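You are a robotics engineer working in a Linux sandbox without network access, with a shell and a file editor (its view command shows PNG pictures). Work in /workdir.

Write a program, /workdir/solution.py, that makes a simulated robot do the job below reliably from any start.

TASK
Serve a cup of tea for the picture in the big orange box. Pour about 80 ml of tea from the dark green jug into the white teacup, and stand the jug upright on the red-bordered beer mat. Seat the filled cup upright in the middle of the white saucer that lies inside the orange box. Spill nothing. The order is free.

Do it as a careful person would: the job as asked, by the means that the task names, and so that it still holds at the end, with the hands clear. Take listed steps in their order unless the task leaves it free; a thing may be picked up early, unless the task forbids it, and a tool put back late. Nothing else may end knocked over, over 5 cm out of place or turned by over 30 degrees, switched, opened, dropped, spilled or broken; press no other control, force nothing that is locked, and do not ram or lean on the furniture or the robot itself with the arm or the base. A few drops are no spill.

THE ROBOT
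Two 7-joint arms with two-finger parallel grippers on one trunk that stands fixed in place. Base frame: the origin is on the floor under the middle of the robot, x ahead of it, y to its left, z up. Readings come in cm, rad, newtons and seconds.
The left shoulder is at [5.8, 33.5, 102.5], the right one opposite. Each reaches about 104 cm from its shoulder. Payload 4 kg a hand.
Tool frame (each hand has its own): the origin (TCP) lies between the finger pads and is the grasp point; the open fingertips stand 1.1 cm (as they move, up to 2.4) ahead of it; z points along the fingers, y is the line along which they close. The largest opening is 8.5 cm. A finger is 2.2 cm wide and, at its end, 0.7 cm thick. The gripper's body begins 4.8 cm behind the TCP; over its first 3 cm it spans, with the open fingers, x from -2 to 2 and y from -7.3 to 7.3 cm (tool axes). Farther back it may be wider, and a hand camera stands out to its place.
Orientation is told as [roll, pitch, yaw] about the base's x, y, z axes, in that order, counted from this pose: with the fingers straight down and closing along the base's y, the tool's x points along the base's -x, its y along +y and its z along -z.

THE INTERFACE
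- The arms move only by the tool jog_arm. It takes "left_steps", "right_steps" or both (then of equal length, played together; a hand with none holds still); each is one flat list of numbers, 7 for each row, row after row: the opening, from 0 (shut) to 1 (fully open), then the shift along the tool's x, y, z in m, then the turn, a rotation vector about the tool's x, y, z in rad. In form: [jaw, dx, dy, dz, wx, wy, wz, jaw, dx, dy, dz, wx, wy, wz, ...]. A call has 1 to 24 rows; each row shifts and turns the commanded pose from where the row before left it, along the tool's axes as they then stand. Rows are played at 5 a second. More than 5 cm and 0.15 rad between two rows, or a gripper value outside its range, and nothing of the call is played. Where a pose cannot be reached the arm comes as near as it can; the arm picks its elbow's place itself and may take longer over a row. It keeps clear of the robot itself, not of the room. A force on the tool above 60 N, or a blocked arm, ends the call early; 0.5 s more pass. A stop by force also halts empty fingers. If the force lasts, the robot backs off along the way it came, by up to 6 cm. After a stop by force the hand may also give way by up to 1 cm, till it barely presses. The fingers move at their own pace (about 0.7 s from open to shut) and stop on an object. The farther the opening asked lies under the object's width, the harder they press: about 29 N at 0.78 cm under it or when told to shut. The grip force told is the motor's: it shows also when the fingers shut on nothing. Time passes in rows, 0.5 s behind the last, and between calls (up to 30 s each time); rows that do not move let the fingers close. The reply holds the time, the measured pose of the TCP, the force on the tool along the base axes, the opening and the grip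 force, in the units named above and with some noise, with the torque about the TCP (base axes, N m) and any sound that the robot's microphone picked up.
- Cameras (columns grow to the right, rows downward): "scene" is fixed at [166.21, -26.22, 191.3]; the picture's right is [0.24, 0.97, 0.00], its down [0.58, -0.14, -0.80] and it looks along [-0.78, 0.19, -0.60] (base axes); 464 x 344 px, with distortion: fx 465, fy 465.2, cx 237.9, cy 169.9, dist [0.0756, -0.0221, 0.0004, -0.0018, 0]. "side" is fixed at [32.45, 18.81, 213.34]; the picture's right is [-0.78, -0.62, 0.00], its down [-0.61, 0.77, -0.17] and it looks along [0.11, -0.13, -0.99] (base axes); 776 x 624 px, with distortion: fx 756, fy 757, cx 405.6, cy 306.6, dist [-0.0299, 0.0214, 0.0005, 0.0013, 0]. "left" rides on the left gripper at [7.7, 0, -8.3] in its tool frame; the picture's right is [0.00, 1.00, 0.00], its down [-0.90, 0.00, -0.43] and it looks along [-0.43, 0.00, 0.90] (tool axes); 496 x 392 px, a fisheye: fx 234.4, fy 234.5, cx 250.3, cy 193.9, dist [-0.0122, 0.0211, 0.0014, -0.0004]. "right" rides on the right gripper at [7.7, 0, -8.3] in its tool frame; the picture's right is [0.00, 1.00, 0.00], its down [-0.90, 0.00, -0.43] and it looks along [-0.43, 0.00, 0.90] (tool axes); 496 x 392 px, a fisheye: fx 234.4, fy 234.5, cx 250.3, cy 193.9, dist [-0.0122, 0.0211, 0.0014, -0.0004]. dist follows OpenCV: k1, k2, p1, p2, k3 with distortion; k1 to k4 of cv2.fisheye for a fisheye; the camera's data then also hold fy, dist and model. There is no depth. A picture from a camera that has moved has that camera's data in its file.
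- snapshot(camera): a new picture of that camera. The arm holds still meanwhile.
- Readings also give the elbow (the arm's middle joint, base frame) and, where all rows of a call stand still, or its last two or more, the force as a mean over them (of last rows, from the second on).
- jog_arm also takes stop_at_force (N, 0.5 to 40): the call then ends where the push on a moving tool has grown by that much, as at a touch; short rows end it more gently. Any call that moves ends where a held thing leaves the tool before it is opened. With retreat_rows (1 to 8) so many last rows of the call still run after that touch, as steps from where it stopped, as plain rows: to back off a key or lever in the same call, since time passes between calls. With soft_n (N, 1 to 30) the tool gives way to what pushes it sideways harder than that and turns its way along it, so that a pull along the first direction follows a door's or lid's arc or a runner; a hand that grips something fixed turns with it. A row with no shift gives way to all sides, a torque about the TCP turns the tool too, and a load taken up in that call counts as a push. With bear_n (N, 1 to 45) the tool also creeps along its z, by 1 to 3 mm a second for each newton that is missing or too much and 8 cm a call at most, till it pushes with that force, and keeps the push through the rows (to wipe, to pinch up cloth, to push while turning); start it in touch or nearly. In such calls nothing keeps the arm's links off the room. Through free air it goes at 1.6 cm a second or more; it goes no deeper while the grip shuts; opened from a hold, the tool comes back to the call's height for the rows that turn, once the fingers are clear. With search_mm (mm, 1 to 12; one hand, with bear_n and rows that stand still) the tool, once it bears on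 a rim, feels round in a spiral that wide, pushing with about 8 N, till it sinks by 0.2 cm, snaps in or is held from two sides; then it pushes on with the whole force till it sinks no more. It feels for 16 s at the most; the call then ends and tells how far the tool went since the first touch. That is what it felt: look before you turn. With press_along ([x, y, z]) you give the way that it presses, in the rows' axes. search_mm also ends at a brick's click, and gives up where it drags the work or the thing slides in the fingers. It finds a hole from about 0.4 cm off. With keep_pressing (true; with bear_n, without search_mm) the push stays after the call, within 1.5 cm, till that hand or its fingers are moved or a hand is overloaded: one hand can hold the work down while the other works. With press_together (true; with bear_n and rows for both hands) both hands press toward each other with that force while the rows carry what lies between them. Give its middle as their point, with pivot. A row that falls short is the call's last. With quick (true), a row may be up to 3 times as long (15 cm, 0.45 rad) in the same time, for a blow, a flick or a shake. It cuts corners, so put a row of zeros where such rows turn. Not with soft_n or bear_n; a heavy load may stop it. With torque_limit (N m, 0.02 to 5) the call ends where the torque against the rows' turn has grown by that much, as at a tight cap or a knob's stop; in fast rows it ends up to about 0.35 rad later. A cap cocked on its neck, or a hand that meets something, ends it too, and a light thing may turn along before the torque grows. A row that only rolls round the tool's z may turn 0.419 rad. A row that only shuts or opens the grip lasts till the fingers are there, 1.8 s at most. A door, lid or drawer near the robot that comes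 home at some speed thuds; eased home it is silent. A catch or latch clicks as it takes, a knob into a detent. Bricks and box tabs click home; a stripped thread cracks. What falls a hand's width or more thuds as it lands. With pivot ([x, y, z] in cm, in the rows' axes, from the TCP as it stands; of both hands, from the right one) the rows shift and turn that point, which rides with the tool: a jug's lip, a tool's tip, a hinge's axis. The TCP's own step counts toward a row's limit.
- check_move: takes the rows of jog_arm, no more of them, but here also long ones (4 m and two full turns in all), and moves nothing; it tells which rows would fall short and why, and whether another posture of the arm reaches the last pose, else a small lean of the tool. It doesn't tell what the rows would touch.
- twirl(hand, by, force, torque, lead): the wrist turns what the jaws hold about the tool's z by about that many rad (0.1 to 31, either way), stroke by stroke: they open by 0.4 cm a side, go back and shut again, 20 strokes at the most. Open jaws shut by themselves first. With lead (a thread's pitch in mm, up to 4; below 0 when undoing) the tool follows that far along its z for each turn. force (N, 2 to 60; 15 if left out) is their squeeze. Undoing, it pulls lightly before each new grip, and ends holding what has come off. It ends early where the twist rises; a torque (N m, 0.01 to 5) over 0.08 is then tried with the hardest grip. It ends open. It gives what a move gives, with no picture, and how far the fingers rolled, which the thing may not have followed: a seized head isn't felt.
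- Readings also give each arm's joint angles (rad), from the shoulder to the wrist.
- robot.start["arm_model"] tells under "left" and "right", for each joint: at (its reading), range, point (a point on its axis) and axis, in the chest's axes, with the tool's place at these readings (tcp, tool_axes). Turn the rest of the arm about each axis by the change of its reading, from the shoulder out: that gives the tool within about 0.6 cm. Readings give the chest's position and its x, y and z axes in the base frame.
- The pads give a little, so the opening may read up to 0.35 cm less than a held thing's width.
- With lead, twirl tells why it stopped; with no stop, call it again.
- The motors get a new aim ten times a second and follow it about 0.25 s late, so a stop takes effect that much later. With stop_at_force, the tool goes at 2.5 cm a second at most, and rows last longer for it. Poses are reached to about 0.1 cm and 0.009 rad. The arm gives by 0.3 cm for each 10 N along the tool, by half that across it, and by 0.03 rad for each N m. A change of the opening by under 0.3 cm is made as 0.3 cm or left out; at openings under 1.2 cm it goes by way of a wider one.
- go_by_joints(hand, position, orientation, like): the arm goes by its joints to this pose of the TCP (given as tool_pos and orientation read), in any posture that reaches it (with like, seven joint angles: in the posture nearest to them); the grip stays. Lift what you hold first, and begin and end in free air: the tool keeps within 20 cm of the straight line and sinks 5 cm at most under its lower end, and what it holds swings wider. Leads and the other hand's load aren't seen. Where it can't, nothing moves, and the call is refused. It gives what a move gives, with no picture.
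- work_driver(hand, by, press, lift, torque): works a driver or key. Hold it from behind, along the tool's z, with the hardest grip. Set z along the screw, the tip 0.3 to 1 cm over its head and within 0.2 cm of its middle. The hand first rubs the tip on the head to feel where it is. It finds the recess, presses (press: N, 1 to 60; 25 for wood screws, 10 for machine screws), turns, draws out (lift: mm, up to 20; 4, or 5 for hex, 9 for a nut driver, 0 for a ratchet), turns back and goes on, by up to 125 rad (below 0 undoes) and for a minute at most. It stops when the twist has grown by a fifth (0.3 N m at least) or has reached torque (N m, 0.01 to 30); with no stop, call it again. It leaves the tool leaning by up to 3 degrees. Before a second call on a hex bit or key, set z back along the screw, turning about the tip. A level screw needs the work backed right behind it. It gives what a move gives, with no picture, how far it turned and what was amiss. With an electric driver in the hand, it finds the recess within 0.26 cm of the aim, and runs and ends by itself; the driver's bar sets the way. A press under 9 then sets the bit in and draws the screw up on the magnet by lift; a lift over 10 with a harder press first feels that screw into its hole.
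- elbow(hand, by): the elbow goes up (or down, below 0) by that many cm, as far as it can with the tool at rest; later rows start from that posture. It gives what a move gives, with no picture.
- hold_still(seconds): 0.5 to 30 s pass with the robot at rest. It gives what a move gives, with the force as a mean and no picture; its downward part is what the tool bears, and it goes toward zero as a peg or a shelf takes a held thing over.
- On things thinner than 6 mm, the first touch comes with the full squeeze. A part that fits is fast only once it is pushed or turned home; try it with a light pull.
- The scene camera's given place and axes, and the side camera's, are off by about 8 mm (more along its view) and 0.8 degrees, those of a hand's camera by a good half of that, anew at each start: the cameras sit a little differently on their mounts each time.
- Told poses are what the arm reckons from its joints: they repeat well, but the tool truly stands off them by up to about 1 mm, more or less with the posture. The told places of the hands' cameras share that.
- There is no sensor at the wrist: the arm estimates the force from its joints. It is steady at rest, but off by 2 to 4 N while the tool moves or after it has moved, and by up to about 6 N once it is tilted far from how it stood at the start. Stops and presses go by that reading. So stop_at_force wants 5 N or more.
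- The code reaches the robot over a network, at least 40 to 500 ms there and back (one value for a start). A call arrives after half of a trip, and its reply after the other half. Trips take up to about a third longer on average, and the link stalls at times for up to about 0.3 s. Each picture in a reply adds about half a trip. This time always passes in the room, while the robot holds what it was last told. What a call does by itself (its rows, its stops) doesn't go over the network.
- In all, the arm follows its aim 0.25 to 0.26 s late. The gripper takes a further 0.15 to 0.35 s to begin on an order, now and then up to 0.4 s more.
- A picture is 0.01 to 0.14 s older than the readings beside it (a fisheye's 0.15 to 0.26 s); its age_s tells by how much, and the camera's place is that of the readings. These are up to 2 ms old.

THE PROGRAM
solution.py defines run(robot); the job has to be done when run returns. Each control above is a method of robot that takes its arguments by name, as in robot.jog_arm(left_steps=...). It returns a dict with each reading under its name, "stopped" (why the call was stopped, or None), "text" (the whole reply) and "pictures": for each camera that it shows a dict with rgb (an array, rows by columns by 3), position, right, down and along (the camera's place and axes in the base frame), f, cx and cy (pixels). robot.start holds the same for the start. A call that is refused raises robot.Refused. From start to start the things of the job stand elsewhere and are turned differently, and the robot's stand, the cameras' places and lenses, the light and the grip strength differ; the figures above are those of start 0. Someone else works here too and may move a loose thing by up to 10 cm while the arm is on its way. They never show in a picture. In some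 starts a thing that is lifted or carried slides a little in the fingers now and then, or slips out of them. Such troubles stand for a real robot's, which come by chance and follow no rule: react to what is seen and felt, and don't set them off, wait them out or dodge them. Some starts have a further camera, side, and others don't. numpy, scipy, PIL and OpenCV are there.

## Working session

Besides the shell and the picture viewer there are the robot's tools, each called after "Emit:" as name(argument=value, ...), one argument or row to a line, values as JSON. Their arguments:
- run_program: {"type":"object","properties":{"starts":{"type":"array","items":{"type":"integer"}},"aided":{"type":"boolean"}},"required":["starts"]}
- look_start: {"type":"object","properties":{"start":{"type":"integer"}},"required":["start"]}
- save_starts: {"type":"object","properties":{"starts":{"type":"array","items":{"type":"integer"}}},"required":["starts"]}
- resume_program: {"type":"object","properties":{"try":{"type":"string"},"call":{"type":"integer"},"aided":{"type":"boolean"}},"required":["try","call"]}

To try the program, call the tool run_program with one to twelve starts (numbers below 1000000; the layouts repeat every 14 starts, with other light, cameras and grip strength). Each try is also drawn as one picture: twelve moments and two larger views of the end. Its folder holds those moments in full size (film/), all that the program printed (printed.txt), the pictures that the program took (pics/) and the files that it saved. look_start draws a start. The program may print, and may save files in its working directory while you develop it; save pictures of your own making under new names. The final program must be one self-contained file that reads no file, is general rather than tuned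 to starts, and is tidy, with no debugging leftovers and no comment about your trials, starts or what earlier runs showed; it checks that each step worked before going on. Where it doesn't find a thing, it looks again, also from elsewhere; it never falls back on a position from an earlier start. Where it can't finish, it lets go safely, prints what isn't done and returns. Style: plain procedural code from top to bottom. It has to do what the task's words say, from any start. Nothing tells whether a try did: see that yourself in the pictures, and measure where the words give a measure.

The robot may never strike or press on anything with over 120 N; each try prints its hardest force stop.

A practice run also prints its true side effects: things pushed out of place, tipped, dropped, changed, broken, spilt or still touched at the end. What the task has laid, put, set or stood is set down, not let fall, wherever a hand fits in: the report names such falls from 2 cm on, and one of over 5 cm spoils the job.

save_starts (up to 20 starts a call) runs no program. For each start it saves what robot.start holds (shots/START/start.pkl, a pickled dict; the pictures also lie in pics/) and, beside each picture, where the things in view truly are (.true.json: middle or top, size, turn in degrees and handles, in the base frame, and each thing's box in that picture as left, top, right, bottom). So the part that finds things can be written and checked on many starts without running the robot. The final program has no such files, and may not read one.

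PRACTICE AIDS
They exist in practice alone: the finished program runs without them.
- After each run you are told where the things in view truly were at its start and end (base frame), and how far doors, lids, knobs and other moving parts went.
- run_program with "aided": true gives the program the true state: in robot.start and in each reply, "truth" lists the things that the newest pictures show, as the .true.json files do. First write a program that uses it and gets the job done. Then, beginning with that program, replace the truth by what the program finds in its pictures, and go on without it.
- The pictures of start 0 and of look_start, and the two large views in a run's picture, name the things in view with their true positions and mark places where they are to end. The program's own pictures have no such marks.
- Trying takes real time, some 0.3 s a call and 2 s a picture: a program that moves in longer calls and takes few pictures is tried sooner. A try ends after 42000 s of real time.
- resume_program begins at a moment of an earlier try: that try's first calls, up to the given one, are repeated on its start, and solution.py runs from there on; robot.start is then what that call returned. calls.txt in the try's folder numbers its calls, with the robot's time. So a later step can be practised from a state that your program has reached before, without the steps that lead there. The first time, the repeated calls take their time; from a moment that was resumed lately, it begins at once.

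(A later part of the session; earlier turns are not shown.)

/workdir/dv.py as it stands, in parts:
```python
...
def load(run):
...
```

```bash
cd /workdir; cmp solution.py runs/029_start292/solution.py && cmp solution.py runs/028_start266/solution.py && echo "same file"; grep -nE "open\(|pickle|truth|Spy|imwrite|np\.load" solution.py; python - <<'P'
import numpy as np,glob,cv2,json
R={280:((79.1,6.7,134),(80,5.6),(60.6,-34.7,-153),(62,-34)),281:((72.1,31.5,86),(72.3,30),(43.2,-36.6,-40),(42,-35.7)),
283:((24.5,56.6,121),(25.2,55.2),(74.4,-3.0,-135),(75.4,-1.9)),284:((47.7,-45.1,116),(48.2,-46.5),(8.6,-67.4,-31),(7.1,-66.4)),
285:((81.9,1.1,138),(83.2,.1),(55.7,-46.4,-149),(57,-45.8)),286:((31.1,61.4,121),(31.8,60.3),(73.4,5.2,-152),(74.7,5.9)),
287:((61.6,9.4,69),(61.2,7.9),(51.3,-33.5,-110),(52,-32.1)),288:((18,67.9,136),(18,67.5),(67.3,11.9,173),(68.9,11.7)),
289:((33.4,90.3,132),(34.4,89.4),(57.3,20.7,-129),(58.7,21.9)),290:((73.3,17.4,149),(74.8,16.5),(59.6,-29,40),(58.2,-30)),
291:((56.4,4.8,57),(55.6,3.6),(46.9,-35.9,-39),(45.8,-35)),292:((25.5,61.2,107),(25.6,59.8),(66.5,4.8,-152),(68,5.6))}
A=[];B=[]
for s,(j,m,c,u) in R.items():
    f=lambda p,d,g:np.hypot(p[0]-d*np.cos(np.radians(p[2]))-g[0],p[1]-d*np.sin(np.radians(p[2]))-g[1])
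    print(s,'jug off %.1f cup off %.1f'%(f(j,1.55,m),f(c,1.7,u)))
    fs=sorted(glob.glob(f'runs/029_start{s}/pics/*t.png'))
    near=[f for f in fs if np.linalg.norm(np.array(json.load(open(f[:-4]+'.json'))['position'])-[*u,104])<26]
    for L,f in((A,near[-1]),(B,fs[-1])):
        im=cv2.resize(cv2.imread(f)[40:280,110:390],None,fx=1.3,fy=1.3,interpolation=cv2.INTER_CUBIC); cv2.putText(im,str(s),(5,20),0,.7,(0,200,0),2); L.append(im)
for L,n in((A,'a'),(B,'b')): cv2.imwrite(f'my/end029_{n}.png',np.vstack([np.hstack(L[i:i+4]) for i in range(0,12,4)]))
P
```

```text
same file
280 jug off 0.2 cup off 0.1
281 jug off 0.3 cup off 0.2
283 jug off 0.1 cup off 0.2
284 jug off 0.2 cup off 0.1
285 jug off 0.2 cup off 0.3
286 jug off 0.2 cup off 0.2
287 jug off 0.2 cup off 0.2
288 jug off 1.3 cup off 0.1
289 jug off 0.3 cup off 0.4
290 jug off 0.2 cup off 0.1
291 jug off 0.1 cup off 0.3
292 jug off 0.4 cup off 0.0
```

View /workdir/my/end029_a.png

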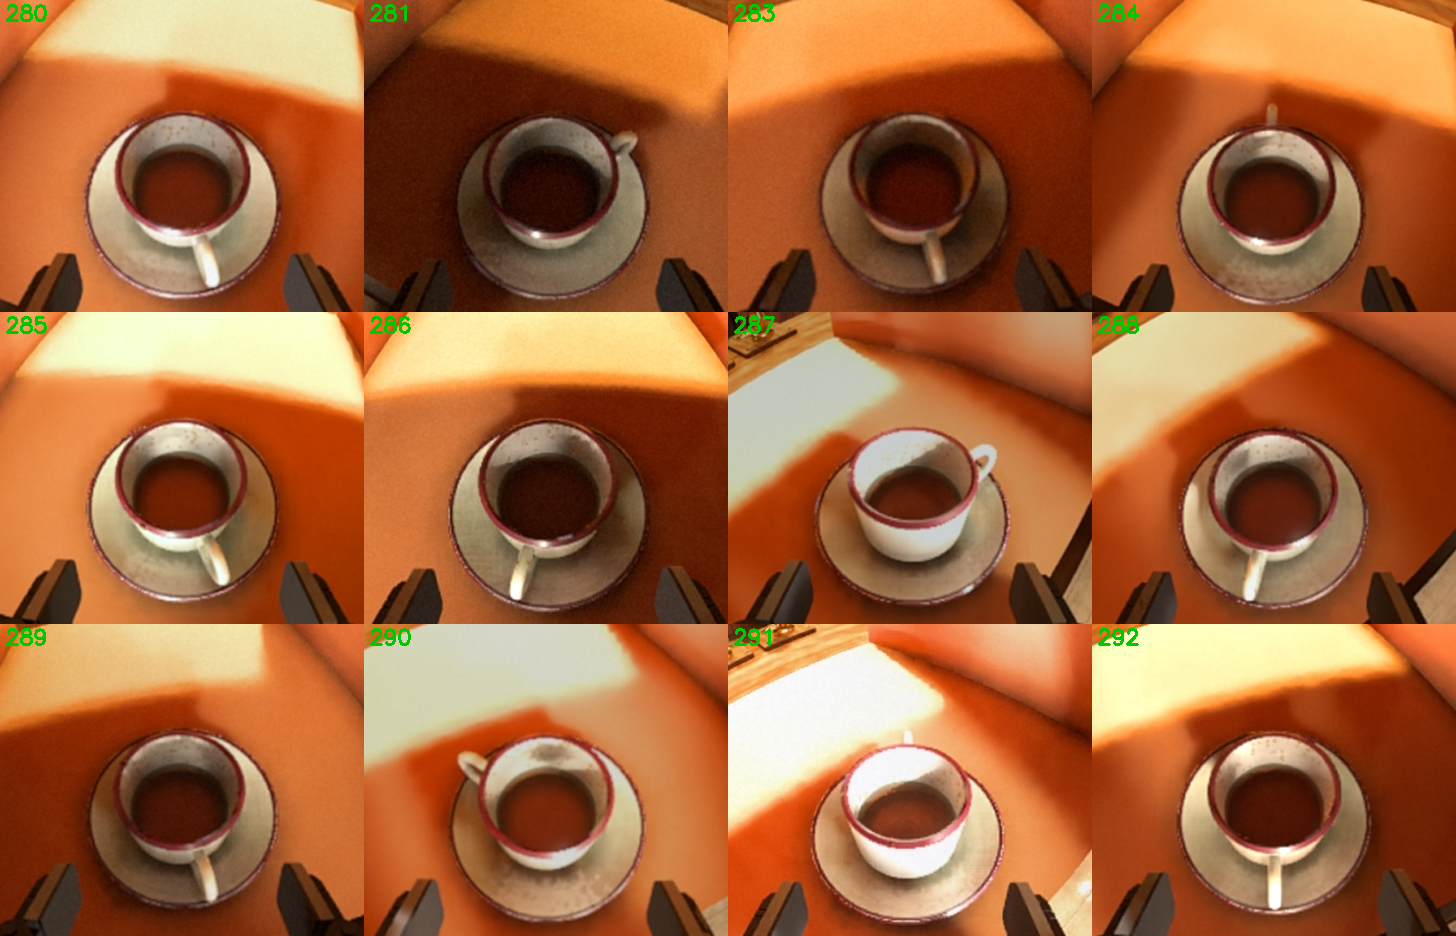

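View /workdir/my/end029_b.png

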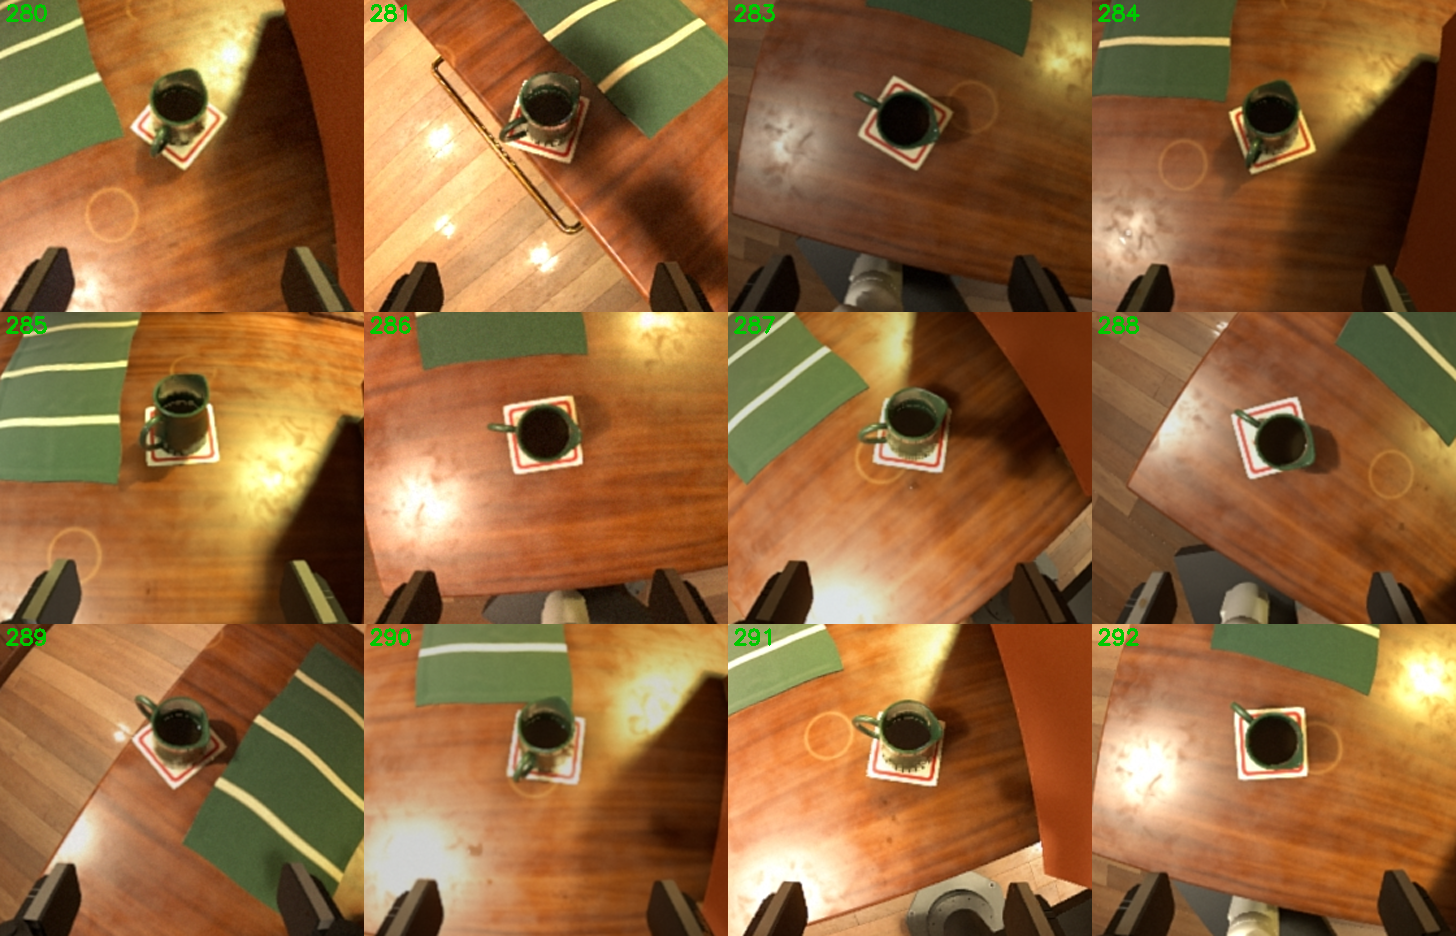

